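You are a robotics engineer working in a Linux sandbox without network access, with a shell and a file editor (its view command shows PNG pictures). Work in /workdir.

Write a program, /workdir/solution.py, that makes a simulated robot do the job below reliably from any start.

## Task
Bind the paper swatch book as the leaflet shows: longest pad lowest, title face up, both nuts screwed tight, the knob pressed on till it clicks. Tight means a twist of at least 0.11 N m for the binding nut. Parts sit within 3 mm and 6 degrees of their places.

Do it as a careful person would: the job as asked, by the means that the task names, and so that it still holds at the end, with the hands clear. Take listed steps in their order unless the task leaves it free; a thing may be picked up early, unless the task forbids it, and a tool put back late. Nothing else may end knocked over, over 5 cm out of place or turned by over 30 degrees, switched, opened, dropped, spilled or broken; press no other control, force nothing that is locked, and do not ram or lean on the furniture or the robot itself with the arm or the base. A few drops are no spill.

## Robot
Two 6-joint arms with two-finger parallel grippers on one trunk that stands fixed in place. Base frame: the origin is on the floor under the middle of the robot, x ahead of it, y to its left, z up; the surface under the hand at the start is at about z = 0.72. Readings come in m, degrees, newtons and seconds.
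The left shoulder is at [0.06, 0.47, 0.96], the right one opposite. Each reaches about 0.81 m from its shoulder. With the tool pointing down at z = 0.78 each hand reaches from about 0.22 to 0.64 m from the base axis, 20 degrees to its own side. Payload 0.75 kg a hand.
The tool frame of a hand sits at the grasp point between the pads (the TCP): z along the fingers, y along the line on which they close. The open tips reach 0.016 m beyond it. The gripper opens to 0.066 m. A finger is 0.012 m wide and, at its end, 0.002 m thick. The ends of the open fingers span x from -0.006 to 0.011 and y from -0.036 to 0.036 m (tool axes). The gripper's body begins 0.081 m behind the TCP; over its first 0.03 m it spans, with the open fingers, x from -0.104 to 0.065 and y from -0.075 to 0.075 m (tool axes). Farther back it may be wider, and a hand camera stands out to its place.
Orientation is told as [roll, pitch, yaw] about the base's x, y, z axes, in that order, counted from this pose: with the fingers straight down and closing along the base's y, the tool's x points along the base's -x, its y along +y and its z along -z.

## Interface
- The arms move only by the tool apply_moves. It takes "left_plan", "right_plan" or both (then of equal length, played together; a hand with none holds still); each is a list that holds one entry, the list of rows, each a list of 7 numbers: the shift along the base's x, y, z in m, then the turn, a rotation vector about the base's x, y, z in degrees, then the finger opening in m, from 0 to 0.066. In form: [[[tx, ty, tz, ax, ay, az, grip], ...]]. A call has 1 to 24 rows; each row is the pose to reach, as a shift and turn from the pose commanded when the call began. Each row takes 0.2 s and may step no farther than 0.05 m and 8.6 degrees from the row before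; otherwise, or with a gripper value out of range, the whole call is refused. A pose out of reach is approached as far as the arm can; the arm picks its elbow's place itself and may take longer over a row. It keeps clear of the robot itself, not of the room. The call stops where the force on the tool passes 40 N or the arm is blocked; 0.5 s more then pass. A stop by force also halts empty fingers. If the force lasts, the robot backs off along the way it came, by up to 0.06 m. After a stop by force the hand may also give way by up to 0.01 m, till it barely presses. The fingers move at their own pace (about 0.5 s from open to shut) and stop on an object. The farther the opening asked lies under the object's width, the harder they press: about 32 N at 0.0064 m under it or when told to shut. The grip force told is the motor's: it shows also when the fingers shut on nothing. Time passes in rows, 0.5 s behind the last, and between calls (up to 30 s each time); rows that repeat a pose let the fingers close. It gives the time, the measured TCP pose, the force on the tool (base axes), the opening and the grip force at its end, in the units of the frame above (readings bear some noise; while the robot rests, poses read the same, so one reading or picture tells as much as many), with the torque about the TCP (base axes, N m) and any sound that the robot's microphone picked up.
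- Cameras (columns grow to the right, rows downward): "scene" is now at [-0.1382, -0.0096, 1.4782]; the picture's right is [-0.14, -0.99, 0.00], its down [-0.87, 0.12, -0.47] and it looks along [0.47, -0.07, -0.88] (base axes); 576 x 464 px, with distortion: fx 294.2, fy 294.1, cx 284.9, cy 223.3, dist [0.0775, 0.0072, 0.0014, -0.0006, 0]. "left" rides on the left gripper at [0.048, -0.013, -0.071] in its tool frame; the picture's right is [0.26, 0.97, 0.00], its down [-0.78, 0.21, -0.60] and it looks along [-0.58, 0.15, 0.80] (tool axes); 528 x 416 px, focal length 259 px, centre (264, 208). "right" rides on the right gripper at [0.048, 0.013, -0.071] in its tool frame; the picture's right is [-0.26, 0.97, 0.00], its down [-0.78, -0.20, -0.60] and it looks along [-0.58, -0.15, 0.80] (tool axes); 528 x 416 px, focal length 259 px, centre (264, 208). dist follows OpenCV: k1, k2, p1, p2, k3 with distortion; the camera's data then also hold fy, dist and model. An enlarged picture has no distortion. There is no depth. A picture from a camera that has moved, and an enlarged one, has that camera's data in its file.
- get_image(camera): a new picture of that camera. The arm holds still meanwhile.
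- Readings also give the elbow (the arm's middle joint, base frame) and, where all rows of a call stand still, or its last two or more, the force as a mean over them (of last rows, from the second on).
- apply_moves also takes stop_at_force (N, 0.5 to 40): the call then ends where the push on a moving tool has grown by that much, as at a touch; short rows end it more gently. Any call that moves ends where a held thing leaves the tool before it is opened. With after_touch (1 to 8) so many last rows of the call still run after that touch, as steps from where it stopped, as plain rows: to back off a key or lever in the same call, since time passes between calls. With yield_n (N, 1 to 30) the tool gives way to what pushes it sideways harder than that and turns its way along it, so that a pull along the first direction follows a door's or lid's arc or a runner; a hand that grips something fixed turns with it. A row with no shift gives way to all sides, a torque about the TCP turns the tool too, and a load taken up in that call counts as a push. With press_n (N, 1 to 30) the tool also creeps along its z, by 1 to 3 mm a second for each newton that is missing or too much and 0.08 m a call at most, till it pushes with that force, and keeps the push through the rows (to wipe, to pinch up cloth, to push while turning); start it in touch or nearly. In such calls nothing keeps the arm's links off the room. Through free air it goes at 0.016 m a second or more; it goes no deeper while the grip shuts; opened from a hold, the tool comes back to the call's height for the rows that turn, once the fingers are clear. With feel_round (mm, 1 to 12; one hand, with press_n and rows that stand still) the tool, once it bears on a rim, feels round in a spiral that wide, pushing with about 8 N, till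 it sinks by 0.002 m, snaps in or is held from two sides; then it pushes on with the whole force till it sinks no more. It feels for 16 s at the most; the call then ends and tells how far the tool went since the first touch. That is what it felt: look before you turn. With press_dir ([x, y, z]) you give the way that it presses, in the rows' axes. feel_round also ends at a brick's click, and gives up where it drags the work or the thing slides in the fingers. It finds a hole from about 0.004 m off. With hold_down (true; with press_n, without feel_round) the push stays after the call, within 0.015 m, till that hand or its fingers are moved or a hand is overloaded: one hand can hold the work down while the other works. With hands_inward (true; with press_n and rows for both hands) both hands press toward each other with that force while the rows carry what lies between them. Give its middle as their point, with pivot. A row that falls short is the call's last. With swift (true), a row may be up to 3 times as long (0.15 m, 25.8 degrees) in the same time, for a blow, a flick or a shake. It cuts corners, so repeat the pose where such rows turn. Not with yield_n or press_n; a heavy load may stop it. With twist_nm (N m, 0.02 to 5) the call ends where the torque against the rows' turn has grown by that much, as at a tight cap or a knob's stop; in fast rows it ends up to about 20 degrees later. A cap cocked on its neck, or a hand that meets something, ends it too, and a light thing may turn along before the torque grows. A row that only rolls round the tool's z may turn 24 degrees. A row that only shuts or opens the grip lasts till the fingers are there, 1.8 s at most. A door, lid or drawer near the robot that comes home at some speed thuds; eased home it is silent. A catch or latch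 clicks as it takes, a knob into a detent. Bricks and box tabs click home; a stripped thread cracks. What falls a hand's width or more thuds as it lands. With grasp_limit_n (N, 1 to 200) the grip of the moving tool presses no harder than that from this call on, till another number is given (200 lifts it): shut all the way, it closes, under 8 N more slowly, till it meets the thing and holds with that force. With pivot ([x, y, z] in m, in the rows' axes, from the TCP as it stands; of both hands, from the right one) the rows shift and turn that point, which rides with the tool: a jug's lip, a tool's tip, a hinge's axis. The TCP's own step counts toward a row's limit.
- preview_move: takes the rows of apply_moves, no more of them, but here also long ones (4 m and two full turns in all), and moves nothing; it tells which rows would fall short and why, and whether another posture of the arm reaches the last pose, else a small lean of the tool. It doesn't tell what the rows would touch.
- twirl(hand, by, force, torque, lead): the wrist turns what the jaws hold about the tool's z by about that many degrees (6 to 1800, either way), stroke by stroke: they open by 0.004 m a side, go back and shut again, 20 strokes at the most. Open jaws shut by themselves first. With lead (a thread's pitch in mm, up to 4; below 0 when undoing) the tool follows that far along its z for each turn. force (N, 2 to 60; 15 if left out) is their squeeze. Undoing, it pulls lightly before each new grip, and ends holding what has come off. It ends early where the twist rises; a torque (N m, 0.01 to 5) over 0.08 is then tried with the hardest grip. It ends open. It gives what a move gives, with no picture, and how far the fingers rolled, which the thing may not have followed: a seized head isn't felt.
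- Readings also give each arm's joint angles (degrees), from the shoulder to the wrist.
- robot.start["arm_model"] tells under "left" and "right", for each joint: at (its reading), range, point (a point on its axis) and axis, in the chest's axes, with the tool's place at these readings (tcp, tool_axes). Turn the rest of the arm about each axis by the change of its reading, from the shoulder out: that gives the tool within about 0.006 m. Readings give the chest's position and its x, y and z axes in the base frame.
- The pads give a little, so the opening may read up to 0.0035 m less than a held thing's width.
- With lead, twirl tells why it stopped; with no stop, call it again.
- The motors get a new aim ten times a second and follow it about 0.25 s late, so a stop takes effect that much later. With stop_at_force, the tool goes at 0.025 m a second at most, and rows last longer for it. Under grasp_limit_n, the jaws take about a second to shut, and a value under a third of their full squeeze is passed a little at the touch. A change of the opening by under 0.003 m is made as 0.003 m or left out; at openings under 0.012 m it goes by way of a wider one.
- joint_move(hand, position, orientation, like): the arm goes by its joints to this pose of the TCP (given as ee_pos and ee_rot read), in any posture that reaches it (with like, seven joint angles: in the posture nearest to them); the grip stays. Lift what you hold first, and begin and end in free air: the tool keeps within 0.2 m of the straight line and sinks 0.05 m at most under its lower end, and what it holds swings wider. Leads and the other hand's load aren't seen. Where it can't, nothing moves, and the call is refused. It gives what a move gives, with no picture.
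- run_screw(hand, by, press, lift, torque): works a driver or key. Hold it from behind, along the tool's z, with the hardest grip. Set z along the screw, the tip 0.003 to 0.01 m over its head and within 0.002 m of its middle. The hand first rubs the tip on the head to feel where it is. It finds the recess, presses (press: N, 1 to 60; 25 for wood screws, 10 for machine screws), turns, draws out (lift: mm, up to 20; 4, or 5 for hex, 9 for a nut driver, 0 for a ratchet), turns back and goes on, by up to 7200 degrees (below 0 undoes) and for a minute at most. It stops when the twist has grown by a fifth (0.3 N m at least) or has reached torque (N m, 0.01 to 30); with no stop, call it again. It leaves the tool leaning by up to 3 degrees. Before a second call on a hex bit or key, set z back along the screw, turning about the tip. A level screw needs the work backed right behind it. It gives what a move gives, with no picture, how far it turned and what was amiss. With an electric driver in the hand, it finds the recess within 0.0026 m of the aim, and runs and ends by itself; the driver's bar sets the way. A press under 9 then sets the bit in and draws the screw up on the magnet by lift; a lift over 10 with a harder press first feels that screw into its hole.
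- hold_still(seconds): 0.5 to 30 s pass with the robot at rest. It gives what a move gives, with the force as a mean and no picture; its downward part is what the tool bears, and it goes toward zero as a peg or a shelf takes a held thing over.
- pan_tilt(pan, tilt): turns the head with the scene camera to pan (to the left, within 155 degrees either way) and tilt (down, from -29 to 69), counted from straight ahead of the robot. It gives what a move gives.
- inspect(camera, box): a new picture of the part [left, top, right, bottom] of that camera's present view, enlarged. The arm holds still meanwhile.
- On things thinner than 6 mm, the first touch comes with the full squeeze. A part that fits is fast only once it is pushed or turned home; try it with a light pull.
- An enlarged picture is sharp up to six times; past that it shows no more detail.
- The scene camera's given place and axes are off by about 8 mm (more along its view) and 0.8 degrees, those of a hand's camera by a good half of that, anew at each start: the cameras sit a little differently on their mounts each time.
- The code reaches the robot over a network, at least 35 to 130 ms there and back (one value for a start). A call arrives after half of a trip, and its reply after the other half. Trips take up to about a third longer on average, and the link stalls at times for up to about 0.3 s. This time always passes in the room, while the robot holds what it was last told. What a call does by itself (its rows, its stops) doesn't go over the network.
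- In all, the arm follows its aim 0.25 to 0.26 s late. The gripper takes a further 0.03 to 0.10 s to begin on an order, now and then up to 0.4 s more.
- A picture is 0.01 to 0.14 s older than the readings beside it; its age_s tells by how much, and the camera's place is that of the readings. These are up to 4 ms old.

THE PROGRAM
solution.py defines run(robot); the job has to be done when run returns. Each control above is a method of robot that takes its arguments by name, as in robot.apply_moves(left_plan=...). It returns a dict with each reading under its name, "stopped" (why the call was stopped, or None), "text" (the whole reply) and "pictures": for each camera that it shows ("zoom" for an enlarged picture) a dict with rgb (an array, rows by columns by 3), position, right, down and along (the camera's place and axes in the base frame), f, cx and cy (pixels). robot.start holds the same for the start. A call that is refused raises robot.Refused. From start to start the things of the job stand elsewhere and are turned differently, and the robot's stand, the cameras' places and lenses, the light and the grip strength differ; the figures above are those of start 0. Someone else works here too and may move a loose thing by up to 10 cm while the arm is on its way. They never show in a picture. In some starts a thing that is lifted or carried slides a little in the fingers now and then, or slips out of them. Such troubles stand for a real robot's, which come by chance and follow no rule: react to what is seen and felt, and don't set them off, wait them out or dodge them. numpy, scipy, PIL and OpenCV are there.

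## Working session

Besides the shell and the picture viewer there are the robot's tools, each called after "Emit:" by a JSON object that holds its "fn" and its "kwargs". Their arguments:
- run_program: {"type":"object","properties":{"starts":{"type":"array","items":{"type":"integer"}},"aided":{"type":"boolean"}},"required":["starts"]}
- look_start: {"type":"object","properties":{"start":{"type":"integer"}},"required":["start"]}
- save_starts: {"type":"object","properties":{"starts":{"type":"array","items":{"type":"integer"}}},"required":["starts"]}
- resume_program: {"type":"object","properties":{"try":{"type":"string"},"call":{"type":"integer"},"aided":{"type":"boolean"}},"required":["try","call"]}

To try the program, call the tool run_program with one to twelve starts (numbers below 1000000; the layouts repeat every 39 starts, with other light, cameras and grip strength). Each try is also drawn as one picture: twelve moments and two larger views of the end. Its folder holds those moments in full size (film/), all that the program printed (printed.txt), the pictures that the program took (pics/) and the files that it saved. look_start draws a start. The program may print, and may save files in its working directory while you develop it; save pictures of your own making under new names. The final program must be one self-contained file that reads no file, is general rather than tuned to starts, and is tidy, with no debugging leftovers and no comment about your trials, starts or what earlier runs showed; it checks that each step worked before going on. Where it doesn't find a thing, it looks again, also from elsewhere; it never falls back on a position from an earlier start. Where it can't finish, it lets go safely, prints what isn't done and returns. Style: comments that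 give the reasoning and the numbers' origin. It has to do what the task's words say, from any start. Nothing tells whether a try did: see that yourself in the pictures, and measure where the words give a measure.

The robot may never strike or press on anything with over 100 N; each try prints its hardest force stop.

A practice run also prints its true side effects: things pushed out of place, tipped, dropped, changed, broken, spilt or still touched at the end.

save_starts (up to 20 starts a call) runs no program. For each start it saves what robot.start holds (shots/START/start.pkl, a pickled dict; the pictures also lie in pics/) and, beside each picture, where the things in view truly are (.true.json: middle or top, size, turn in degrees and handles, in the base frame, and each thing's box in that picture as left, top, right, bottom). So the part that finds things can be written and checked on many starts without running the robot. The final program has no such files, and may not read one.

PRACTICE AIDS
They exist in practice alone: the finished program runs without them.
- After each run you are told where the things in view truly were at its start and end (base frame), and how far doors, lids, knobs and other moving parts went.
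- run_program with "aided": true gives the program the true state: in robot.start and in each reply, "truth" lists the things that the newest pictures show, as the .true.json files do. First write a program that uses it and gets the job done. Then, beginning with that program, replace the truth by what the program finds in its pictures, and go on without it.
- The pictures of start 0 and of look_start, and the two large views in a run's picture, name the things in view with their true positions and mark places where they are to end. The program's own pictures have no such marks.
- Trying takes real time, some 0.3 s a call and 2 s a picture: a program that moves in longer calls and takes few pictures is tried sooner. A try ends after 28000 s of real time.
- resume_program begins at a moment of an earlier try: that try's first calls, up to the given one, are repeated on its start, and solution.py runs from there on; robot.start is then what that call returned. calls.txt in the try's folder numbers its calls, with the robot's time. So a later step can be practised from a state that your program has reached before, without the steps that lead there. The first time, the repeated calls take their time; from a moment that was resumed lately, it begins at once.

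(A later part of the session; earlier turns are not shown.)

```bash
cd /workdir && cat src/c_vision.py
```

```text
# ------------------------------------------------------------------------ outlines of the parts
# An outline is a function of the camera's place in the part's frame. It gives points on the edges
# that show from there, and the edges' directions. A sheet's frame and the book's have their origin
# between the holes, at the underside, with x toward the near end; a round part's is at its foot.

def join(*edges):
    return np.vstack([e[0] for e in edges]), np.vstack([e[1] for e in edges])


def line(a, b, step=3 * MM):
    a, b = np.array(a), np.array(b)
    n = max(2, int(np.linalg.norm(b - a) / step))
    return a + np.linspace(0, 1, n)[:, None] * (b - a), np.tile(unit(b - a), (n, 1))


def circle(x, y, z, r, n=16):
    a = np.arange(n) * 2 * np.pi / n
    return np.c_[x + r * np.cos(a), y + r * np.sin(a), np.full(n, z)], np.c_[-np.sin(a), np.cos(a), 0 * a]


def slab(eye, x0, x1, half, top, bottom):
    """The sides of a slab, without its rounded corners: the lower edge where the side shows."""
    c = 4 * MM
    sides = [line((x0 + c, y, z), (x1 - c, y, z)) for y in (-half, half)
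             for z in [bottom if eye[1] / y > 1 else top]]
    ends = [line((x, c - half, z), (x, half - c, z)) for x, shows in ((x0, eye[0] < x0), (x1, eye[0] > x1))
            for z in [bottom if shows else top]]
    return sides + ends


def silhouette(eye, profile, x=0.0, y=0.0, step=1.5 * MM):
    """The outline of a convex round body: the hull of its circles as seen from the eye."""
    points = np.vstack([circle(x, y, z, r, 48)[0] for r, z in profile])
    seen = np.float32((points - eye)[:, :2] / (points - eye)[:, 2:] * (profile[-1][1] - eye[2]))
    order = cv2.convexHull(seen, returnPoints=False)[:, 0]
    order = np.r_[order, order[0]]
    length = np.r_[0, np.cumsum(np.linalg.norm(np.diff(seen[order], axis=0), axis=1))]
    at = np.arange(0, length[-1], step)
    here, ahead, behind = (np.transpose([np.interp(at + d, length, c, period=length[-1]) for c in points[order].T])
                           for d in (0, step / 3, -step / 3))
    return here, unit(ahead - behind)


def beside(eye, edges, centre, radius, side=1):
    """Those edges that, seen from the eye, lie outside a level circle; inside it with `side` -1."""
    points, ways = edges
    crossing = points + (eye - points) * ((centre[2] - points[:, 2]) / (eye[2] - points[:, 2]))[:, None]
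    keep = side * (np.linalg.norm(crossing - centre, axis=1) - radius) > 0
    return points[keep], ways[keep]


def sheet_outline(length, thick):
    def outline(eye):
        # A hole's wall has the sheet's colour, so the clear edge is that of what shows through both rims.
        rims = [beside(eye, circle(0, y, z, HOLE_R, 20), (0, y, thick - z), HOLE_R, -1)
                for y in (-HOLE_Y, HOLE_Y) for z in (0, thick)]
        return join(*slab(eye, HEAD - length, HEAD, WIDTH / 2, thick, 0), *rims)
    return outline


def back_outline(eye):
    return join(*slab(eye, HEAD - BACK_LENGTH, HEAD, WIDTH / 2, BACK_TOP, BACK_TOP),
                *slab(eye, JIG_X - JIG_HALF[0], JIG_X + JIG_HALF[0], JIG_HALF[1], JIG_TOP, 0))


def stud_outline(eye, x, y, profile):
    """A post or the pin: its silhouette without the foot, and the rim of its flat tip."""
    points, ways = silhouette(eye, profile, x, y, 0.7 * MM)
    keep = points[:, 2] > profile[0, 1] + 0.1 * MM
    return join((points[keep], ways[keep]), circle(x, y, profile[-1, 1], profile[-1, 0], 20))


def posts_outline(bare, sides=(-1, 1)):
    """The posts, of which the length `bare` shows; lower down than 20 mm they tell nothing more."""
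    profile = np.vstack([(POST_R, POST_TOP - min(bare, 20 * MM)), POST_TIP])
    return lambda eye: join(*(stud_outline(eye, 0, side * HOLE_Y, profile) for side in sides))


def pin_outline(eye):
    return stud_outline(eye, PIN_X, 0, PIN)


def nut_outline(eye):
    return join(silhouette(eye, NUT), circle(0, 0, NUT[-1, 1], NUT_BORE, 24))


def knob_outline(eye):
    return join(*(beside(eye, silhouette(eye, own, step=MM), height * UP, radius + 0.5 * MM)
                  for own, (radius, height) in ((KNOB_HEAD, KNOB_NECK[0]), (KNOB_NECK, KNOB_HEAD[2]))))


# ------------------------------------------------------------------------------------ pictures

def edge_field(tones):
    """Each pixel's edge direction as a doubled angle, the same for a step up and down; weak edges count less."""
    tones = cv2.GaussianBlur(tones, (0, 0), 0.5)
    slope = (cv2.Sobel(tones, cv2.CV_32F, 0, 1) + 1j * cv2.Sobel(tones, cv2.CV_32F, 1, 0)) / 8
    return np.sum(slope ** 2, 2) / (np.sum(np.abs(slope) ** 2, 2) + 0.25 ** 2)


class View:
    """A hand camera's picture. Its pose follows the arm's calibration, also a later one."""

    def __init__(self, arm, picture):
        self.arm, self.q, self.rgb = arm, arm.q, picture["rgb"]
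        self.f, self.centre = picture["f"], np.array([picture["cx"], picture["cy"]])
        self.size = np.array(self.rgb.shape[1::-1])
        self.zoom = self.f / arm.robot.start["pictures"][arm.name]["f"]
        self.opening = arm.reading("grip_width")
        # The square root evens out the grain, and the edges' strength in light and shade.
        self.tones = cv2.GaussianBlur(np.sqrt(self.rgb.astype(np.float32) + 4), (0, 0), 0.7)
        self.hidden = np.zeros(self.rgb.shape[:2], np.uint8)
        for side in (-1, 1):
            corners = finger_points(self.opening, side, (0, 66 * MM))
            self.hide(arm.tool(np.vstack([corners, corners[6:] + (-25 * MM, side * 6 * MM, 0)])))   # its base bulges

    @property
    def camera(self):
        return self.arm.tool_at(self.q) @ self.arm.mount

    def camera_slopes(self):
        """How the camera shifts and turns with each number of the calibration."""
        camera, calibration, slopes = self.camera, self.arm.calibration, []
        for nudge in 1e-5 * np.eye(len(calibration)):
            self.arm.calibration = calibration + nudge
            slopes.append(np.r_[self.camera.p - camera.p, rotvec(self.camera.R @ camera.R.T)] / 1e-5)
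        self.arm.calibration = calibration
        return np.transpose(slopes)

    def pixels(self, in_camera):
        return self.centre + self.f * in_camera[..., :2] / np.maximum(in_camera[..., 2:], 5 * MM)

    def project(self, points):
        return self.pixels(self.camera.inv()(points))

    def hide(self, corners):
        """Leave out what lies behind the body with these corners, and 1 mm round it."""
        hull = cv2.convexHull(np.int32(self.project(corners)))
        cv2.fillConvexPoly(self.hidden, hull, 1)
        cv2.polylines(self.hidden, [hull], True, 1, 1 + int(5 * self.zoom))

    def clear(self, pixels):
        """Which pixels lie well within the picture and are not hidden."""
        inside = np.all((pixels > 5) & (pixels < self.size - 5), axis=-1)
        return inside & (self.sample(self.hidden, pixels, cv2.INTER_NEAREST) == 0)

    @staticmethod
    def sample(image, pixels, how=cv2.INTER_LINEAR):
        at = np.float32(np.clip(pixels, -9999, 9999) - 0.5).reshape(len(pixels), -1, 2)
        return cv2.remap(image, at, None, how).reshape(pixels.shape[:-1] + image.shape[2:])

    def colour(self, points):
        return np.median(self.sample(self.rgb, self.project(points)), axis=0) + 1.0

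    def edges(self, pose, outline, reach):
        """Look across the outline, up to `reach` to either side, for the edges in the picture.

        Gives the outline's points in view, the pixels found, their normals and which are real.
        """
        to_camera = self.camera.inv() @ pose
        points, ways = outline(to_camera.inv().p)
        pixels = self.pixels(to_camera(points))
        keep = self.clear(pixels)
        points, pixels = points[keep], pixels[keep]
        if not keep.any():
            return points, pixels, pixels, np.zeros(0, bool)
        along = unit(self.pixels(to_camera(points + 0.1 * MM * ways[keep])) - pixels)
        normal = along[:, ::-1] * (1, -1)
        reach = max(1.5, reach * self.f / np.median(to_camera(points)[:, 2]))
        steps = np.arange(-reach - 2, reach + 2, 0.5)
        across = pixels[:, None] + steps[:, None] * normal[:, None]
        profile = sum(self.sample(self.tones, across + k * along[:, None]) for k in (-1, 0, 1)) / 3
        slope = 2 * np.linalg.norm(gaussian_filter1d(profile, 1.2 * self.zoom ** 0.4, axis=1, order=1), axis=2)
        peaks = slope[:, 1:-1] * (slope[:, 1:-1] >= np.maximum(slope[:, :-2], slope[:, 2:]))
        best = np.argmax(np.sqrt(peaks) * np.exp(-0.7 * (steps[1:-1] / reach) ** 2), axis=1)
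        rows = np.arange(len(points))
        low, top, high = (slope[rows, best + k] for k in range(3))
        offset = steps[best + 1] + 0.25 * (low - high) / np.minimum(low - 2 * top + high, -1e-6)
        real = peaks[rows, best] > 0.16 / self.zoom ** 0.3           # grain and cork stay under this
        return points, pixels + np.clip(offset, -reach - 2, reach + 2)[:, None] * normal, normal, real


def misses(view, pose, points, pixels, normal):
    """How far the found edges lie from the outline, in pixels of the plain picture."""
    return np.sum((view.project(pose(points)) - pixels) * normal, axis=1) / view.zoom ** 0.6


def support(views, pose, outline):
    """The share of the outline in view that lies on edges, and the share that is in view."""
    on_edge = in_view = 0
    for view in views:
        points, pixels, normal, real = view.edges(pose, outline, 0.5 * MM)
        on_edge += np.sum(real & (np.abs(misses(view, pose, points, pixels, normal)) < 0.9))
        in_view += len(points)
    return on_edge / max(in_view, 1), in_view / len(outline(pose.inv()(views[0].camera.p))[0]) / len(views)


def edge_terms(view, pose, points, pixels, normal, real, search):
    """For a least squares step: the misses, their weights and their slopes by a shift of the points."""
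    camera = view.camera
    local = camera.inv()(pose(points))
    scale = view.f / local[:, 2] / view.zoom ** 0.6
    slope = scale[:, None] * np.c_[normal, -np.sum(normal * local[:, :2], 1) / local[:, 2]] @ camera.R.T
    miss = misses(view, pose, points, pixels, normal)
    # Edges are good to about half a pixel; the far-off ones belong to something else.
    return miss, real / 0.5 ** 2 / (1 + (miss / np.maximum(0.5, scale * search / 3)) ** 2), slope


def fit(views, pose, outline, doubt, reach=3 * MM):
    """Move the outline onto the edges in the views, searching less widely in each round.

    `doubt` tells how far the pose may be off: a shift along its own axes, then a turn about them.
    """
    start, change, doubt = pose, np.zeros(6), np.maximum(doubt, 1e-7)
    for search in np.geomspace(reach, 0.4 * MM, 5):
        found = [(view, view.edges(pose, outline, search)) for view in views]
        for _ in range(3):
            H, b = np.diag(1 / doubt ** 2), -change / doubt ** 2
            for view, edges in found:
                if len(edges[0]):
                    miss, weight, slope = edge_terms(view, pose, *edges, search)
                    J = np.c_[slope @ start.R, np.cross(edges[0], slope @ pose.R)]
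                    H, b = H + J.T * weight @ J, b - J.T * weight @ miss
            change = change + np.linalg.solve(H, b)
            pose = start @ Pose(change[:3], rot(change[3:]))
    return pose


def scan(view, poses, outline, shifts):
    """Of these poses, each shifted along its own axes by each of `shifts`, the one that lies best on edges."""
    field, found = edge_field(view.tones), []
    field = np.dstack([field.real, field.imag])
    for pose in poses:
        to_camera = view.camera.inv() @ pose
        points, ways = outline(to_camera.inv().p)
        pixels = view.pixels(to_camera(points + shifts[:, None]))
        along = unit(view.pixels(to_camera(points + 0.1 * MM * ways)) - view.pixels(to_camera(points))) @ (1, 1j)
        agreement = (view.sample(field, pixels) @ (1, 1j) * along ** 2).real
        # A hidden point tells nothing either way. Of near equals, the smaller shift is the likelier.
        score = np.where(view.clear(pixels), agreement, 0.4).mean(1) - 0.05 * np.sum(shifts ** 2, 1) / np.max(shifts) ** 2
        found.append((score.max(), pose @ Pose(shifts[score.argmax()])))
    return max(found, key=first)[1]


def square(reach, step, heights=(0,)):
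    across = np.arange(-reach, reach + step / 2, step)
    return grid(across, across, heights)


def doubt_of(across, height, yaw=0.0, tilt=0.0):
    return np.array([across, across, height, tilt, tilt, yaw])


class Plan:
    """The views redrawn from straight above, for things at height z, in 1 mm pixels.

    `field` is the mean of their edge fields, in which the edges at other heights blur out.
    """

    def __init__(self, views, z, area=WORKSPACE):
        self.z, self.corner = z, area[0]
        self.shape = tuple(np.int32((area[1] - area[0]) / MM))
        grid = np.float32(self.place(np.stack(np.mgrid[:self.shape[0], :self.shape[1]], -1)))
        self.field, self.weight = np.zeros(self.shape, np.complex64), np.zeros(self.shape, np.float32)
        for view in views:
            pixels, rays = view.project(grid), grid - view.camera.p
            steep = np.float32(-unit(rays)[..., 2])
            seen = cv2.erode(np.uint8(view.clear(pixels) & (steep > 0.55)), np.ones((9, 9)))
            weight = seen * steep ** 4
            self.field += weight * edge_field(view.sample(view.tones, pixels))
            self.weight += weight
        self.field /= self.weight + 0.02

    def place(self, cells):
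        xy = self.corner + np.asarray(cells) * MM
        return np.concatenate([xy, np.full(xy.shape[:-1] + (1,), self.z)], -1)

    def agreement(self, pose, points, ways):
        """How well the edges agree with this piece of an outline (1 at best)."""
        cells = np.clip(np.int32(np.round((pose(points)[:, :2] - self.corner) / MM)), 0, np.array(self.shape) - 1)
        return -np.mean(self.field[tuple(cells.T)] * (ways @ pose.R.T @ (1, -1j, 0)) ** 2).real

    def match(self, points, ways):
        """The agreement with this outline for each place."""
        size = int(np.abs(points[:, :2]).max() / MM) + 2
        kernel = np.zeros((2 * size + 1,) * 2, np.complex64)
        np.add.at(kernel, tuple(np.int32(np.round(points[:, :2] / MM)).T + size), -(ways @ (1, 1j, 0)) ** 2)
        kernel /= len(points)
        return sum(cv2.filter2D(np.ascontiguousarray(part(self.field)), -1, np.ascontiguousarray(part(kernel)))
                   for part in (np.real, np.imag))

    def peaks(self, score, least):
        """Where the score has its peaks, best first."""
        cells = np.argwhere((score == maximum_filter(score, 9)) & (score > least))
        cells = cells[np.all((cells > 1) & (cells < np.array(self.shape) - 2), axis=1)]
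        cells = cells[np.argsort(-score[tuple(cells.T)])]
        slopes = [(score[tuple((cells + d).T)], score[tuple((cells - d).T)]) for d in ((1, 0), (0, 1))]
        fine = [(a - b) / 2 / np.maximum(2 * score[tuple(cells.T)] - a - b, 1e-6) for a, b in slopes]
        return self.place(cells + np.transpose(fine))

    def rings(self, radius, least):
        return self.peaks(self.match(*circle(0, 0, 0, radius, 64)), least)

    def hole_pairs(self, least):
        holes = self.rings(0.87 * HOLE_R, least)[:80]                # seen aslant, they look smaller
        return [(a, b) for a, b in itertools.combinations(holes, 2)
                if abs(np.linalg.norm(a - b) - 2 * HOLE_Y) < 3.5 * MM]

    def sheets(self, length):
        """Poses, at the plan's height, where a sheet of this length may lie, each with its score."""
        if not hasattr(self, "pairs"):
            self.pairs = self.hole_pairs(0.25)
        left, right, end, head = slab(np.zeros(3), HEAD - length, HEAD, WIDTH / 2, 0, 0)
        sides, found = join(left, right, head), []
        for a, b in self.pairs:
            yaw = np.arctan2(a[0] - b[0], b[1] - a[1])
            poses = [flat(*(a + b) / 2, yaw + turn + bit * DEG) for turn in (0, np.pi) for bit in range(-4, 5)]
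            # All sheets agree on the sides as far as they go; the far end tells the length.
            found.append(max((((self.agreement(pose, *sides) + self.agreement(pose, *end)) / 2, pose)
                              for pose in poses), key=first))
        return sorted(found, key=first, reverse=True)
```

```bash
cd /workdir && cat src/d_survey.py src/e_kit.py src/f_plan.py
```

```text
# ------------------------------------------------------------------- calibrating, finding things

# What the task tells of the errors: degrees at the wrist, and 0.5 degrees in the camera's mount.
CALIBRATION_DOUBT = DEG * np.array([1, 0.8, 0.8, 2.5, 2.5, 2.5, 0.4, 0.4, 0.4])


def seat_camera(arm, views):
    """Find the camera's place on the hand from the fingers, which alone stay sharp in the views' mean."""
    mean = cv2.resize(np.uint8(np.mean([view.rgb for view in views], axis=(0, 3))), None, fx=3, fy=3)
    light = cv2.threshold(mean, 0, 1, cv2.THRESH_OTSU)[1]
    distance = cv2.distanceTransform(light, cv2.DIST_L2, 0) - cv2.distanceTransform(1 - light, cv2.DIST_L2, 0)
    half = views[0].opening / 2
    edge = [(x * TIP_HALF, half, 0) for x in np.linspace(-0.7, 0.7, 8)]
    for d in np.linspace(2 * MM, 14 * MM, 8):
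        edge += [(TIP_HALF + 0.21 * d, half + 0.2 * MM + 0.39 * d, -d), (-TIP_HALF - 0.19 * d, half, -d)]
    points = TIPS + np.vstack([edge, np.multiply(edge, (1, -1, 1))])

    def residuals(shift):
        pixels = views[0].pixels(arm.seat.shifted(shift * MM).inv()(points))
        return map_coordinates(distance, (3 * pixels - 0.5).T[::-1], order=1) / 3

    fits = [least_squares(residuals, start, loss="soft_l1") for start in itertools.product((-3.0, 3.0), repeat=3)]
    arm.seat = arm.seat.shifted(min(fits, key=lambda f: f.cost).x * MM)


def on_plane(view, pixels, z):
    camera = view.camera
    rays = np.c_[(pixels - view.centre) / view.f, np.ones(len(pixels))] @ camera.R.T
    return camera.p + rays * ((z - camera.p[2]) / rays[:, 2:])


def calibrate(arms, views):
    """Fit both arms' calibration so that all views agree on the sheets' holes; gives the board's height."""
    level = TABLE_Z + BOARD_THICK + RISER_TOP + SHEETS[0][2]
    doubt = np.r_[CALIBRATION_DOUBT, CALIBRATION_DOUBT, 5 * MM]

    def apply(x):
        arms[0].calibration, arms[1].calibration = x[:9].copy(), x[9:18].copy()
        return np.vstack([on_plane(view, pixels, level + x[18]) for view, pixels in sights]).reshape(-1, 2, 3)[..., :2]

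    def residuals(x):
        holes = apply(x)
        apart = np.linalg.norm(holes[:, 0] - holes[:, 1], axis=1) - 2 * HOLE_Y
        scatter = holes - np.tensordot(same / same.sum(1, keepdims=True), holes, 1)
        return np.r_[scatter.ravel(), apart, 0.3 * MM * x / doubt] / MM

    x = np.zeros(19)
    for radii in ((40 * MM, 20 * MM), (8 * MM, 3 * MM)):
        sights = [(view, view.project(np.array(sorted(pair, key=lambda hole: hole[1] + 0.3 * hole[0]))))
                  for view in views for pair in Plan([view], level + x[18]).hole_pairs(0.5)]
        if len(sights) < 20:
            raise Trouble("too few sheets in view to calibrate the cameras by")
        for radius in radii:
            middles = apply(x).mean(1)
            same = np.linalg.norm(middles[:, None] - middles, axis=2) < radius
            x = least_squares(residuals, x, loss="soft_l1", f_scale=radius / MM / 15, x_scale=doubt, max_nfev=20).x
        apply(x)
    return TABLE_Z + BOARD_THICK + x[18]



def refine_calibration(arms, views, sheets):
    """Fit the calibration, the sheets' places and their common height to all of their edges."""
    doubt = np.r_[CALIBRATION_DOUBT, CALIBRATION_DOUBT, np.ones(1 + 3 * len(sheets))]
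    for search in MM * np.array([4, 3, 2, 2, 1.5, 1, 1, 0.7, 0.5, 0.5]):
        H = np.diag(1 / doubt ** 2)
        b = -H @ np.r_[arms[0].calibration, arms[1].calibration, np.zeros(len(doubt) - 18)]
        for view in views:
            own, camera, motions = 9 * arms.index(view.arm), view.camera, view.camera_slopes()
            for i, sheet in enumerate(sheets):
                edges = view.edges(sheet.pose, sheet.outline, search)
                if len(edges[0]) < 10 or unit(camera.p - sheet.pose.p)[2] < 0.6:
                    continue
                miss, weight, slope = edge_terms(view, sheet.pose, *edges, search)
                world, J = sheet.pose(edges[0]), np.zeros((len(miss), len(doubt)))
                J[:, own:own + 9] = -np.c_[slope, np.cross(world - camera.p, slope)] @ motions
                J[:, 18] = slope[:, 2]
                J[:, 19 + 3 * i:22 + 3 * i] = np.c_[slope[:, :2], np.cross(world - sheet.pose.p, slope)[:, 2]]
                weight /= 20                     # neighbouring points of an edge err alike
                H, b = H + J.T * weight @ J, b - J.T * weight @ miss
        step = np.linalg.solve(H, b)
        for arm, change in zip(arms, step[:18].reshape(2, 9)):
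            arm.calibration = arm.calibration + change
        for sheet, (x, y, yaw) in zip(sheets, step[19:].reshape(-1, 3)):
            sheet.pose = flat(*sheet.pose.p + (x, y, step[18]), sheet.pose.yaw + yaw)


# ------------------------------------------------------------------------------------- the kit

class Part:
    """A loose part: a sheet if it has a length, else a round one."""

    def __init__(self, name, outline, height, length=0.0, radius=0.0):
        self.name, self.outline, self.height, self.length, self.radius = name, outline, height, length, radius
        self.width = WIDTH if length else 2 * radius
        self.pose, self.fitted = None, False
        self.middle = np.array([HEAD - length / 2 if length else 0, 0, 0])
        self.half = np.array([length, WIDTH if length else 0]) / 2
        reach = self.half + radius
        self.underside = self.middle + grid(np.linspace(-reach[0], reach[0], 3 + int(length / 0.012)),
                                            np.linspace(-reach[1], reach[1], 6 if length else 3), [0])
        self.corners = self.middle + grid((-reach[0], reach[0]), (-reach[1], reach[1]), (0, height))

    def solid(self):
        return self.pose @ Pose(self.middle + self.height * UP), *self.half, self.radius

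    def riser(self):
        """The block that a sheet starts on; the short strip's lies crosswise."""
        half = (0.3 * self.length, RISER_HALF) if self.length > WIDTH else (RISER_HALF, 9 * MM)
        return self.pose @ Pose(self.middle), *half, 0

    def looks_right(self, view, pose):
        """Outlines can mislead with small things: a nut has a dark bore, the knob is plain red-brown."""
        if self.length:
            return True
        rim, centre = (view.colour(pose(circle(0, 0, self.height, r)[0])) for r in (5.5 * MM, MM))
        bore = rim.sum() > 1.7 * centre.sum()
        return bore if self.outline is nut_outline else not bore and rim[0] > 1.08 * rim[1] > 1.08 * rim[2]


class Terrain:
    """The height of all that stands on the table, from solids (top's pose, half sizes, rounding)."""

    def __init__(self, solids):
        self.tops = np.array([solid[0].p for solid in solids])
        self.turns = np.exp(-1j * np.array([solid[0].yaw for solid in solids]))
        self.sizes = np.array([solid[1:] for solid in solids])

    def height(self, points, margin=0.0):
        """The highest top within `margin` of each point, seen from above."""
        local = ((points[..., None, :2] - self.tops[:, :2]) @ (1, 1j)) * self.turns
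        gap = np.hypot(np.maximum(np.abs(local.real) - self.sizes[:, 0], 0),
                       np.maximum(np.abs(local.imag) - self.sizes[:, 1], 0)) - self.sizes[:, 2]
        return np.max(np.where(gap <= margin, self.tops[:, 2], 0), axis=-1)

    def room(self, points, margin):
        """How far the points could sink before one of them touches; below 0 they must rise."""
        return np.min(points[..., 2] - self.height(points, margin), axis=-1)


class Kit:
    """Where everything lies, as last seen."""

    def __init__(self):
        self.sheets = [Part(name, sheet_outline(length, thick), thick, length) for name, length, thick in SHEETS]
        self.nuts = [Part(name + " nut", nut_outline, NUT[-1, 1], radius=NUT[0, 0]) for name in ("first", "second")]
        self.knob = Part("knob", knob_outline, KNOB_HEAD[-1, 1], radius=KNOB_HEAD[:, 0].max())
        self.parts = self.sheets + self.nuts + [self.knob]
        self.jig = self.book = None          # the back cover is loose in its jig
        self.risers = []

    def terrain(self, without=None, loose=True):
        jig, book = self.jig, self.book
        return Terrain(
            [(jig.raised(-BOARD_THICK), 2, 2, 0), (jig @ Pose((BOARD_X, 0, 0)), *BOARD_HALF, 0),
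             (jig @ Pose((JIG_X, 0, JIG_TOP)), *JIG_HALF, 0), (book @ Pose((PIN_X, 0, PIN_TOP)), 0, 0, PIN_R),
             (book @ Pose((JIG_X, 0, BACK_TOP)), BACK_LENGTH / 2, WIDTH / 2, 0), (Pose((0, 0, STAND_Z)), STAND_X, 1, 0)]
            + [(book @ Pose((0, y, POST_TOP)), 0, 0, POST_R) for y in (-HOLE_Y, HOLE_Y)] + self.risers
            + [part.solid() for part in self.parts if part.pose and part is not without and (loose or part.fitted)])

    def seat(self, part):
        """Where the part is to end, in the book's frame."""
        if part is self.knob:
            return Pose((PIN_X, 0, BACK_TOP))
        below = self.sheets[:self.sheets.index(part)] if part.length else self.sheets
        # The hand comes from the right, so the left nut goes first and is not in its way.
        y = 0 if part.length else HOLE_Y if part is self.nuts[0] else -HOLE_Y
        return Pose((0, y, BACK_TOP + sum(sheet.height for sheet in below)))

    def find_sheets(self, views, board):
        """The first sight of the sheets, which lie on their risers; tells whether all were found."""
        plan = Plan(views, board + RISER_TOP + self.sheets[0].height)
        for sheet in self.sheets:
            score, pose = (plan.sheets(sheet.length) + [(0, None)])[0]
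            sheet.pose = pose.raised(-self.sheets[0].height) if score > 0.6 else None
        return [sheet for sheet in self.sheets if sheet.pose]

    def find_book(self, views):
        """The jig is in line with the sheets on the kit's board; the posts tell which end is which."""
        sheets = [sheet for sheet in self.sheets if sheet.pose]
        board, yaw = sheets[0].pose.p[2] - RISER_TOP, np.median([sheet.pose.yaw for sheet in sheets])
        self.risers = [sheet.riser() for sheet in sheets]
        plan = Plan(views, board + JIG_TOP)
        points, ways = back_outline(np.array([JIG_X, 0, 1]))
        found = []
        for middle in plan.peaks(plan.match((points - (JIG_X, 0, 0)) @ rot_z(-yaw), ways @ rot_z(-yaw)), 0.2)[:3]:
            for turn in (0, np.pi):
                pose = flat(*middle[:2], board, yaw + turn) @ Pose((-JIG_X, 0, 0))
                pose = fit(views, pose, back_outline, doubt_of(4 * MM, 0, 2 * DEG))
                found.append((support(views, pose, back_outline)[0] + support(views, pose, posts_outline(POST_TOP))[0], pose))
        score, pose = max(found, key=first, default=(0, None))
        self.jig = self.book = pose if score > 0.7 else None

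    def find(self, parts, views, around=None):
        """Look for these parts: on table and board, or on anything `around` a point. Those not seen lose their pose."""
        for part in parts:
            part.pose = None
        terrain, plans = self.terrain(), {}
        area, grounds = WORKSPACE, terrain.tops[:2, 2]
        if around is not None:
            area = around[:2] + [[-0.16], [0.16]]
            heights = terrain.height(grid(*np.linspace(*area, 33).T, [0]))
            grounds = np.unique(np.round(heights / (3 * MM))) * 3 * MM
        for part in parts:
            found = []
            for ground in grounds:
                level = ground + min(part.height, NUT[-1, 1])
                plan = plans[level] = plans.get(level) or Plan(views, level, area)
                poses = ([pose for _, pose in plan.sheets(part.length)[:3]] if part.length
                         else [Pose(p) for p in plan.rings(part.radius, 0.25)[:8]])
                for pose in poses:
                    under = terrain.height(pose(part.underside if part.length else part.middle)).max()
                    if abs(under - ground) < 3.5 * MM and not self.taken(pose):
                        found.append(self.judge(part, flat(*pose.p[:2], under, pose.yaw), views))
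            score, pose = max(found, key=first, default=(0, None))
            part.pose = pose if score > 0.65 else None

    def taken(self, pose):
        return any(part.pose and np.linalg.norm((part.pose.p - pose.p)[:2]) < 8 * MM for part in self.parts)

    @staticmethod
    def judge(part, pose, views):
        """The part's outline fitted to its best views from this pose on, and its support there."""
        views = [view for view in views if support([view], pose, part.outline)[1] > 0.7]
        views = sorted(views, key=lambda view: np.linalg.norm(view.camera.p - pose.p))[:3]
        if not views:
            return 0, pose
        pose = fit(views, pose, part.outline, doubt_of(4 * MM, 0.5 * MM, 4 * DEG * bool(part.length)))
        each = [(view, fit([view], pose, part.outline, doubt_of(MM, 0), MM)) for view in views]
        return np.median([support([view], own, part.outline)[0] * part.looks_right(view, own)
                          for view, own in each]), pose


# ------------------------------------------------------------------------------------ planning

# The underside of the gripper's body in the tool's frame, from side views: rail, camera and rear block.
BODY = MM * np.vstack([grid((-22, 0, 22), np.linspace(-75, 75, 9), [-70]), grid((42, 62), (-20, 0, 20), [-64]),
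                       grid((-45, -65, -85, -104), (-22, 0, 22), [-85]), grid([-118], (-22, 0, 22), [-104])])
HOVER = 30 * MM                          # over a grip: clear of the highest loose part
OVERLAP = 2.5 * MM                       # of the fingertips beyond a sheet's underside, where there is room
LEANS = DEG * np.array([0, 10, 15, 20, 25, 30, 35, 40, -10])

# `pose` is the part's, turned to suit if it is round; `hold` is the tool in the part's frame.
Grip = namedtuple("Grip", "cost arm pose hold opening")


def finger_cloud(opening):
    return np.vstack([finger_points(opening, side, MM * np.array([0, 4, 8, 13, 20, 30, 45, 60])) for side in (-1, 1)])


def hold_of(x, heading, lean, lowest, middle):
    """The tool with its lowest corner at height `lowest`, and the fingers' middle over x at height `middle`."""
    z = lowest + TIP_HALF * abs(np.sin(lean))
    return hand_pose((x + np.cos(heading) * (middle - z) * np.tan(lean), 0, z), heading, lean)


def lowest_of(tool):
    return tool(finger_points(0, 1, [0]))[:, 2].min()


class Planner:
    """Chooses how a part is held, and where it is laid down on the way if one grip won't do."""

    def __init__(self, kit, arms, part):
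        self.kit, self.arms, self.part, self.terrain = kit, arms, part, kit.terrain(without=part)
        self.turns = [0] if part.length else np.arange(-180, 180, 15) * DEG
        # Wide open leaves most room for error; less has to do beside a neighbour.
        self.openings = (OPEN, WIDTH + 8 * MM) if part.length else (part.width + 14 * MM, part.width + 7 * MM)
        self.clouds = {opening: finger_cloud(opening) for opening in (*self.openings, part.width)}
        # The leaflet stands behind the kit, so the gripper's body goes little farther than the parts.
        self.farthest = max(kit.jig((0.18, 0, 0))[0], part.pose.p[0] + 25 * MM)

    def holds(self, final):
        """Holds with their costs. Threading wants a hold by the holes, ferrying one at the middle."""
        part = self.part
        if not part.length:
            # The knob's head is pinched close to the fingertips: higher up they squeeze it out.
            lowest, middle = (6.5 * MM, KNOB_HEAD[2, 1]) if part is self.kit.knob else (3.5 * MM, 9 * MM)
            return [((lean / DEG - 10) ** 2 / 600, hold_of(0, 0, lean, lowest, middle)) for lean in LEANS]
        best = max(-5 * MM, part.middle[0]) if final else part.middle[0]
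        places = [x for x in best + MM * np.array([0, -15] if final else [0, 22, -22, 44, -44])
                  if abs(x - part.middle[0]) < part.length / 2 - 10 * MM]
        # A sheet that lies flat leaves the fingertips only its thickness to hold on to.
        return [((lean / DEG - 17) ** 2 / 400 + abs(x - best) / (15 * MM if final else 60 * MM)
                 + (final and heading > 0) + (lowest == 0), hold_of(x, heading, lean, lowest, part.height / 2))
                for x in places for heading in (0, np.pi) for lean in LEANS for lowest in (-OVERLAP, 0)]

    def strain(self, arm, tool, opening):
        """The cost of having the tool here; infinite if it has no room."""
        fingers, body = tool(self.clouds[opening]), tool(BODY)
        if (min(self.terrain.room(points, 3.5 * MM) for points in (fingers, tool(self.clouds[self.part.width]))) < -0.6 * MM
                or self.terrain.room(body, 14 * MM) < 10 * MM or body[:, 0].max() > self.farthest):
            return np.inf
        tight = self.terrain.room(fingers, 8 * MM) < -0.6 * MM
        stretch = max(0, np.linalg.norm(arm.chain.wrist(tool)) - 0.54) / 0.04
        return stretch ** 2 + tight + 0.5 * (opening != self.openings[0]) + (arm.joints_for(tool)[4] < 20 * DEG)

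    def grip(self, arm, pose, hold):
        """The best way for this arm to hold the part like this at this pose."""
        best = Grip(np.inf, arm, pose, hold, OPEN)
        for turned in (pose @ Pose(R=rot_z(turn)) for turn in self.turns):
            tool = turned @ hold
            if arm.reaches(tool) and arm.reaches(tool.raised(HOVER)):
                best = min(best, *(Grip(self.strain(arm, tool, opening), arm, turned, hold, opening)
                                   for opening in self.openings), key=first)
        return best

    def legs(self, pose, final):
        """The grips that work at this pose, each with its whole cost, cheapest first."""
        legs = [(cost, self.grip(arm, pose, hold)) for cost, hold in self.holds(final) for arm in self.arms]
        return sorted([(cost + grip.cost, grip) for cost, grip in legs if grip.cost < np.inf], key=first)

    def best_leg(self, legs, pose, bound=np.inf):
        """Of these the cheapest that also works at `pose`: its cost, the grip there and its own."""
        best = (bound, None, None)
        for cost, own in legs:
            if cost >= best[0]:
                break
            grip = self.grip(own.arm, pose, own.hold)
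            best = min(best, (cost + grip.cost, grip, own), key=first)
        return best

    def spots(self):
        """Poses in which the part lies safely on the board, a riser or the book; the more central ones first."""
        part, fixed, found = self.part, self.kit.terrain(loose=False), []
        step = 10 * MM if part.length else 24 * MM
        middles = self.kit.jig((BOARD_X, 0, 0) + grid(*(np.arange(-half, half, step) for half in BOARD_HALF), [0]))
        middles[:, 2] = fixed.height(middles)
        bearing = fixed.height(middles[:, None] + circle(0, 0, 0, 14 * MM, 8)[0]).min(1) > middles[:, 2] - MM
        highest = self.kit.jig.p[2] + (POST_TOP if part.length else MM)
        middles = middles[bearing & (middles[:, 2] > self.kit.jig.p[2] - MM) & (middles[:, 2] < highest)]
        for yaw in self.kit.jig.yaw + np.arange(-135, 181, 45) * DEG if part.length else [0]:
            free = self.terrain.room(middles[:, None] + (part.underside - part.middle) @ rot_z(-yaw), 9 * MM) > -MM
            found += [flat(*middle, yaw) @ Pose(-part.middle) for middle in middles[free]]
        return sorted(found, key=lambda spot: abs(spot(part.middle)[1]))

    def plan(self):
        """The grip to take the part with, the grip that it is let go in, and whether that is at its seat."""
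        part, seat = self.part, self.kit.book @ self.kit.seat(self.part)
        lasts = self.legs(seat.raised(OVERLAP + MM), True)
        cost, take, give = self.best_leg(lasts, part.pose)
        # A second grip is one more chance to go wrong: only a very awkward direct way is worse.
        if cost > 5:
            _, ferry, spot = self.relay(self.legs(part.pose, False), lasts, cost - 3)
            if ferry:
                return ferry, spot, False
        if not take:
            raise Trouble("no way found to bring the %s to its place" % part.name)
        return take, give, True

    def relay(self, firsts, lasts, bound):
        """The best spot that one of the `firsts` can lay the part on, and one of the `lasts` take it from."""
        best = (bound, None, None)
        for spot in self.spots() if firsts else []:
            turned = abs(np.angle(np.exp(1j * (spot.yaw - self.kit.jig.yaw)))) / 3 * bool(self.part.length)
            onward, again, _ = self.best_leg(lasts, spot, best[0] - turned - firsts[0][0])
            if again:
                # It is let go from just above, so that the fingertips stay off the ground.
                cost, give, take = self.best_leg(firsts, spot.raised(OVERLAP), best[0] - turned - onward)
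                if give:
                    best = (cost + onward + turned, take, give._replace(pose=give.pose.raised(-OVERLAP)))
        return best
```

```bash
cd /workdir; ls dev runs runs/025_start20; cat dev/replay.py dev/calls.py dev/t11.py
```

```text
dev:
a2.py
a3.py
a4.py
a5.py
a6.py
a7.py
a8.py
arm.py
b1.py
b2.py
b3.py
calls.py
ctl.py
devcal.py
e1.py
e10.py
e11.py
e12.py
e13.py
e14.py
e2.py
e3.py
e4.py
e5.py
e6.py
e7.py
e8.py
e9.py
g1.py
g2.pkl
g2.py
g3.py
g4.pkl
g4.py
g5.py
kin.py
mock.py
replay.py
s1.py
sheet.py
t1.py
t10.py
t11.py
t12.py
t13.py
t14.py
t15.py
t16.py
t17.py
t2.py
t3.py
t4.py
t5.pkl
t5.py
t6.py
t7.py
t8.py
t9.py
vis.py
xlib.py

runs:
002_start1
004_start0
005_start0
006_start0
007_start1
007_start10
007_start20
007_start9
008_start9
009_start9
010_start9
011_start10
012_start0
013_start0
014_start0
015_start0
016_start0
017_start20
018_start11
018_start17
018_start20
018_start22
018_start26
018_start5
019_start0
020_start11
021_start11
021_start20
022_start11
023_start11
023_start20
024_start11
025_start11
025_start20
025_start5

runs/025_start20:
calls.txt
film
film.png
log.pkl
pics
printed.txt
solution.py
import pickle,sys,glob,time
for f in sorted(glob.glob('/workdir/src/[a-y]_*.py')): exec(compile(open(f).read(),f,'exec'))
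np.set_printoptions(precision=2,suppress=True,linewidth=200)
class Fake:
    class Refused(Exception): pass
    def __init__(s,d,pics=True):
        d=glob.glob('/workdir/runs/'+d+'*')[0] if not d.startswith('/') else d
        s.L=pickle.load(open(d+'/log.pkl','rb')); s.i=0
        for e in s.L if pics else s.L[:1]:
            for p in e['reply'].get('pictures',{}).values(): p['rgb']=np.ascontiguousarray(cv2.imdecode(p['rgb'],1)[...,::-1 if s.L[0].get('jpg') else 1])
        s.start=s.L[0]['reply']
    def __getattr__(s,fn):
        def call(**k):
            s.i+=1; e=s.L[s.i]; assert e['fn']==fn,(s.i,e['fn'],fn)
            if 'refused' in e: raise s.Refused(e['refused'])
            return e['reply']
        return call
def views_of(F,arms,upto=10**9):
    V=[]
    for i,e in enumerate(F.L[1:upto],1):
        r=e['reply']
        if 'left_ee_pos' in r:
            for a in arms.values(): a.take_readings(r)
        if e['fn'] in('get_image','inspect'):
            v=View(arms[e['k']['camera']],list(r['pictures'].values())[0]); v.n=i; v.truth=r.get('truth'); V.append(v)
    return V
def truth_of(F,upto=45):
    T={}
    for e in F.L[:upto]:
        for t in e['reply'].get('truth',[]): T[(t['name'],tuple(t['centre']))]=t
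    return list(T.values())
def overlay(v,items,s=1):
    im=cv2.resize(v.rgb,None,fx=s,fy=s,interpolation=cv2.INTER_CUBIC)
    for pose,ol in items:
        P,px,n,real=v.edges(pose,ol,.5*MM)
        if not len(P): continue
        ok=real&(np.abs(misses(v,pose,P,px,n))<.9)
        for u,k in zip(v.project(pose(P)),ok): cv2.circle(im,(int((u[0]*s-.5)*16),int((u[1]*s-.5)*16)),14,(0,255,0) if k else (255,0,255),-1,cv2.LINE_AA,4)
    return im
def save(ims,cols=3,name='/workdir/v.png'):
    h,w=ims[0].shape[:2]; W=np.zeros((h*((len(ims)+cols-1)//cols),w*min(cols,len(ims)),3),np.uint8)
    for i,m in enumerate(ims): W[h*(i//cols):h*(i//cols)+m.shape[0],w*(i%cols):w*(i%cols)+m.shape[1]]=m
    cv2.imwrite(name,W[...,::-1])

_z=open('/workdir/src/z_dev.py').read()
exec(_z[_z.index('def fmt'):_z.index('def note')]); exec(_z[_z.index('def pk'):_z.index('_init = ')])
def note(*a): print(*map(fmt,[x for x in a if not isinstance(x,Arm)]))
def at(F,n,which=-1,sn=None):
    """job state at the last note with call number <= n (or sn), readings of call n"""
    j=Job(F); N=F.L[0]['notes']; b=F.L[0]['base']; m=max(k for k,_,_ in N if k<=(sn or n)); restore(j,[s for k,_,s in N if k==m][which])
    r=[e['reply'] for e in F.L[:n-b+1] if 'left_ee_pos' in e['reply']][-1]
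    for a in j.arms: a.take_readings(r)
    return j
def view_at(F,j,n):
    e=F.L[n-F.L[0]['base']]; return View(j.arms[e['k']['camera']=='right'],list(e['reply']['pictures'].values())[0])
exec(open('/workdir/dev/replay.py').read())
np.set_printoptions(precision=1,suppress=True,linewidth=200)
F=Fake(sys.argv[1],False); a,b=int(sys.argv[2]),int(sys.argv[3]); base=F.L[0]['base']
for n in range(a,min(b+1,len(F.L)+base)):
    e=F.L[n-base]; r=e['reply']; k=e['k']
    if 'left_ee_pos' not in r: print(n,e['fn'],e.get('refused','')); continue
    h=k.get('hand') or ('left' if 'left_plan' in k else 'right'); rows=k.get(h+'_plan',[[[0]*7]])[0]
    row=np.array(rows[-1])
    print(n,e['fn'][:5],h[0],len(rows),row[:3]*1e3,row[3:6],'|',np.array(r[h+'_ee_pos'])*1e3,r[h+'_ee_rot'],'F',r[h+'_ft_force'],'T',r[h+'_ft_torque'],'w%.1f'%(r[h+'_grip_width']*1e3),r['stopped'] or '')
exec(open('/workdir/dev/replay.py').read())
F=Fake(sys.argv[1]); ims=[list(e['reply']['pictures'].values())[0]['rgb'] for e in F.L[1:] if e['fn'] in('inspect','get_image')]
idx=eval(sys.argv[2]) if len(sys.argv)>2 else range(len(ims)); print(len(ims))
save([ims[i] for i in idx],int(sys.argv[3]) if len(sys.argv)>3 else 3)
```

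View /workdir/runs/025_start20/film.png

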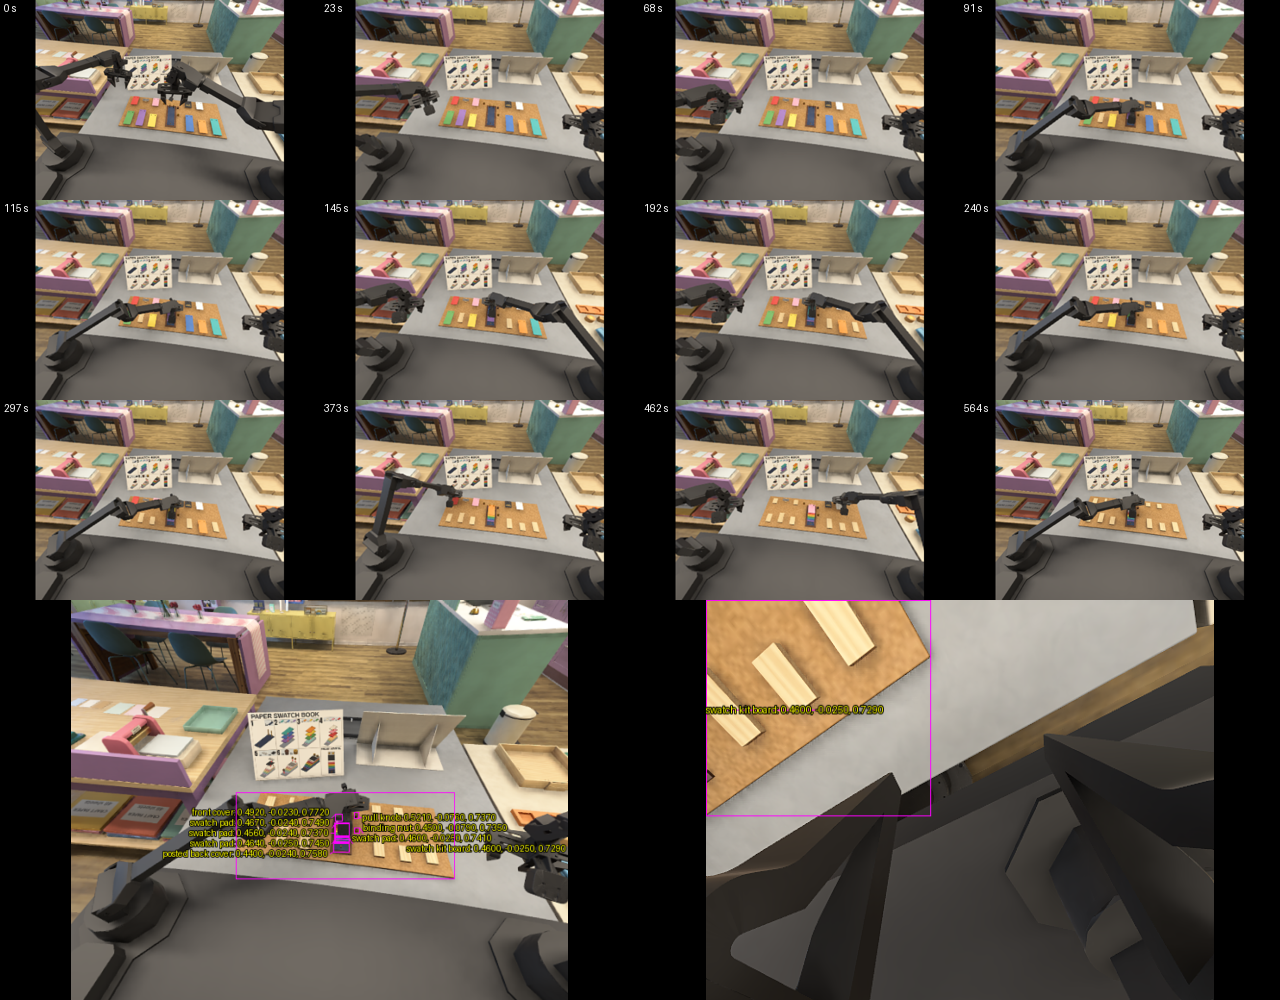

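```bash
cd /workdir && tail -5 runs/025_start20/calls.txt; tail -30 runs/025_start20/printed.txt | cut -c1-200; cat dev/e14.py | head -60; grep -l twist dev/*.py
```

```text
422 559.1 s apply_moves
423 560.3 s apply_moves
424 561.5 s apply_moves
425 563.4 s apply_moves
426 563.7 s get_image
350 confirm 78 mm  [591.9 -242.3 742.6|0.0 -0.0 0.7] 0.93 1.00
352 grip 78 mm  51.2mm [-1.7 1.8 -1.0|-0.1 0.2 0.0]
355 held 78 mm  [488.0 -19.3 795.9|-0.2 -0.5 0.7] 0.94 [0.1 0.2 0.8|0.1 -0.8 -0.0]
355 book 78 mm  [514.0 -21.8 733.1|0.0 -0.0 0.4] 0.92 1.00
360 entered 78 mm  [ 0.4 -0.1  3.2] [-0.6 -0.7 -7.6] [-6.3, -8.1, 3.2]
362 caught 78 mm  [  1.3   1.3 -12. ] -14.8mm [1.3, 2.1, 5.9]
364 down 78 mm  [ 1.1 -0.   2.9] 2.2mm [2.0, 0.9, 2.1]
367 seated 78 mm  1.00 1.00 1.00 [1.0 0.2 -2.3|0.3 -1.1 0.1]
367 plan front  r(591,-154,743 y1|x-4 h0 l30 lo-2.5 o66 c0.0) r(514,-22,781 y0|x-4 h0 l30 lo-2.5 o66 c0.3)
370 confirm front  [590.8 -154.2 742.1|0.0 -0.0 0.8] 0.98 1.00
374 confirm front  [590.5 -154.2 742.2|0.0 -0.0 0.8] 0.99 1.00
376 confirm front  [590.3 -154.2 742.4|0.0 -0.0 0.8] 0.96 1.00
378 grip front  51.2mm [-2.1 -0.5 -0.7|-0.1 0.5 0.0]
381 held front  [491.1 -23.9 799.7|0.3 -0.9 0.3] 1.00 [1.1 0.2 1.0|0.4 -0.8 -0.2]
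381 book front  [514.6 -21.3 732.9|0.0 -0.0 0.6] 0.94 1.00
394 entered front  [-0.3 -0.9  3.7] [ 0.4 -0.7 -6.5] [-8.8, -11.8, 2.1]
395 down front  [0.8 1.2 3.5] 2.7mm [-5.2, -8.1, 2.7]
398 seated front  0.97 1.00 1.00 [0.4 1.6 -4.0|-0.0 0.2 -0.5]
398 plan spine  l(568,204,743 y1|x1 h0 l35 lo-2.5 o66 c0.0) l(515,-21,783 y1|x1 h0 l35 lo-2.5 o66 c1.7)
403 confirm spine  [567.8 204.7 743.5|0.0 -0.0 0.9] 0.81 1.00
405 confirm spine  [567.7 204.5 743.2|0.0 0.0 0.9] 0.82 1.00
407 confirm spine  [567.7 204.6 743.0|0.0 0.0 0.9] 0.79 1.00
409 grip spine  51.2mm [-1.5 1.6 -0.6|-0.1 0.1 -0.1]
411 held spine  [487.3 -21.4 796.7|-0.8 3.1 0.2] 0.91 [0.3 -0.2 0.0|-0.8 3.1 -0.2]
411 book spine  [514.9 -18.1 733.8|0.0 -0.0 0.9] 0.90 1.00
423 entered spine  [ 0.3 -0.2  4.6] [-0.7  0.8 -6.8] [-6.3, 9.7, 2.5]
423 down spine  [-0.7  0.8  3.2] 2.1mm [-6.3, 9.7, 2.5]
426 seated spine  1.00 1.00 1.00 [-0.2 0.4 -0.9|0.7 -0.9 -0.0]
426 sheets
cpu 30
RESUME=('020_start11',57)
def resumed(j):
    arm=j.arms[1]; kit=j.kit; part=kit.sheets[0]; kit.book=kit.jig
    hold=hold_of(-4*MM,0,25*DEG,-OVERLAP,2*MM); arm.part,arm.held=part,hold.inv()
    top=POST_TOP
    def tool_for(h,x=0,y=0): return kit.book@Pose((x,y,top+h))@arm.held.inv()
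    def where(): return (kit.book.inv()@arm.tool@arm.held).p/MM-(0,0,top/MM)
    def F(): return np.round(arm.reading('ft_force')).astype(int)
    j.travel(arm,tool_for(7*MM,-.024))
    rng=np.random.default_rng(0)
    for k in range(14):
        if k%2==0:
            arm.straight(tool_for(7*MM,-.024)); v=arm.look(kit.book((-.012,0,top)),2.2); j.measure_held(arm,[v,arm.look()]); v.hide((arm.tool@arm.held)(part.corners)); j.measure_book(v,part)
        o=rng.normal(size=2)*(0 if k<6 else .9)*MM
        arm.straight(tool_for(10*MM,*o)); arm.straight(tool_for(2*MM,*o)); out=['off',o/MM,'hover',where()]
        arm.straight(tool_for(-7*MM,*o),3*MM); out+=['in',where(),F()]
        if where()[2]<-3:
            for i in range(7):
                z=where()[2]; arm.straight(tool_for((z-7)*MM),3.5*MM); out+=[where(),F()]
                if where()[2]>z-2.5:
                    out+=['\n   BLOCK']; arm.straight(tool_for((z+4)*MM))
                if where()[2]<-19: break
        print(k,*out)
        arm.straight(tool_for(10*MM),4*MM)
dev/e7.py
```

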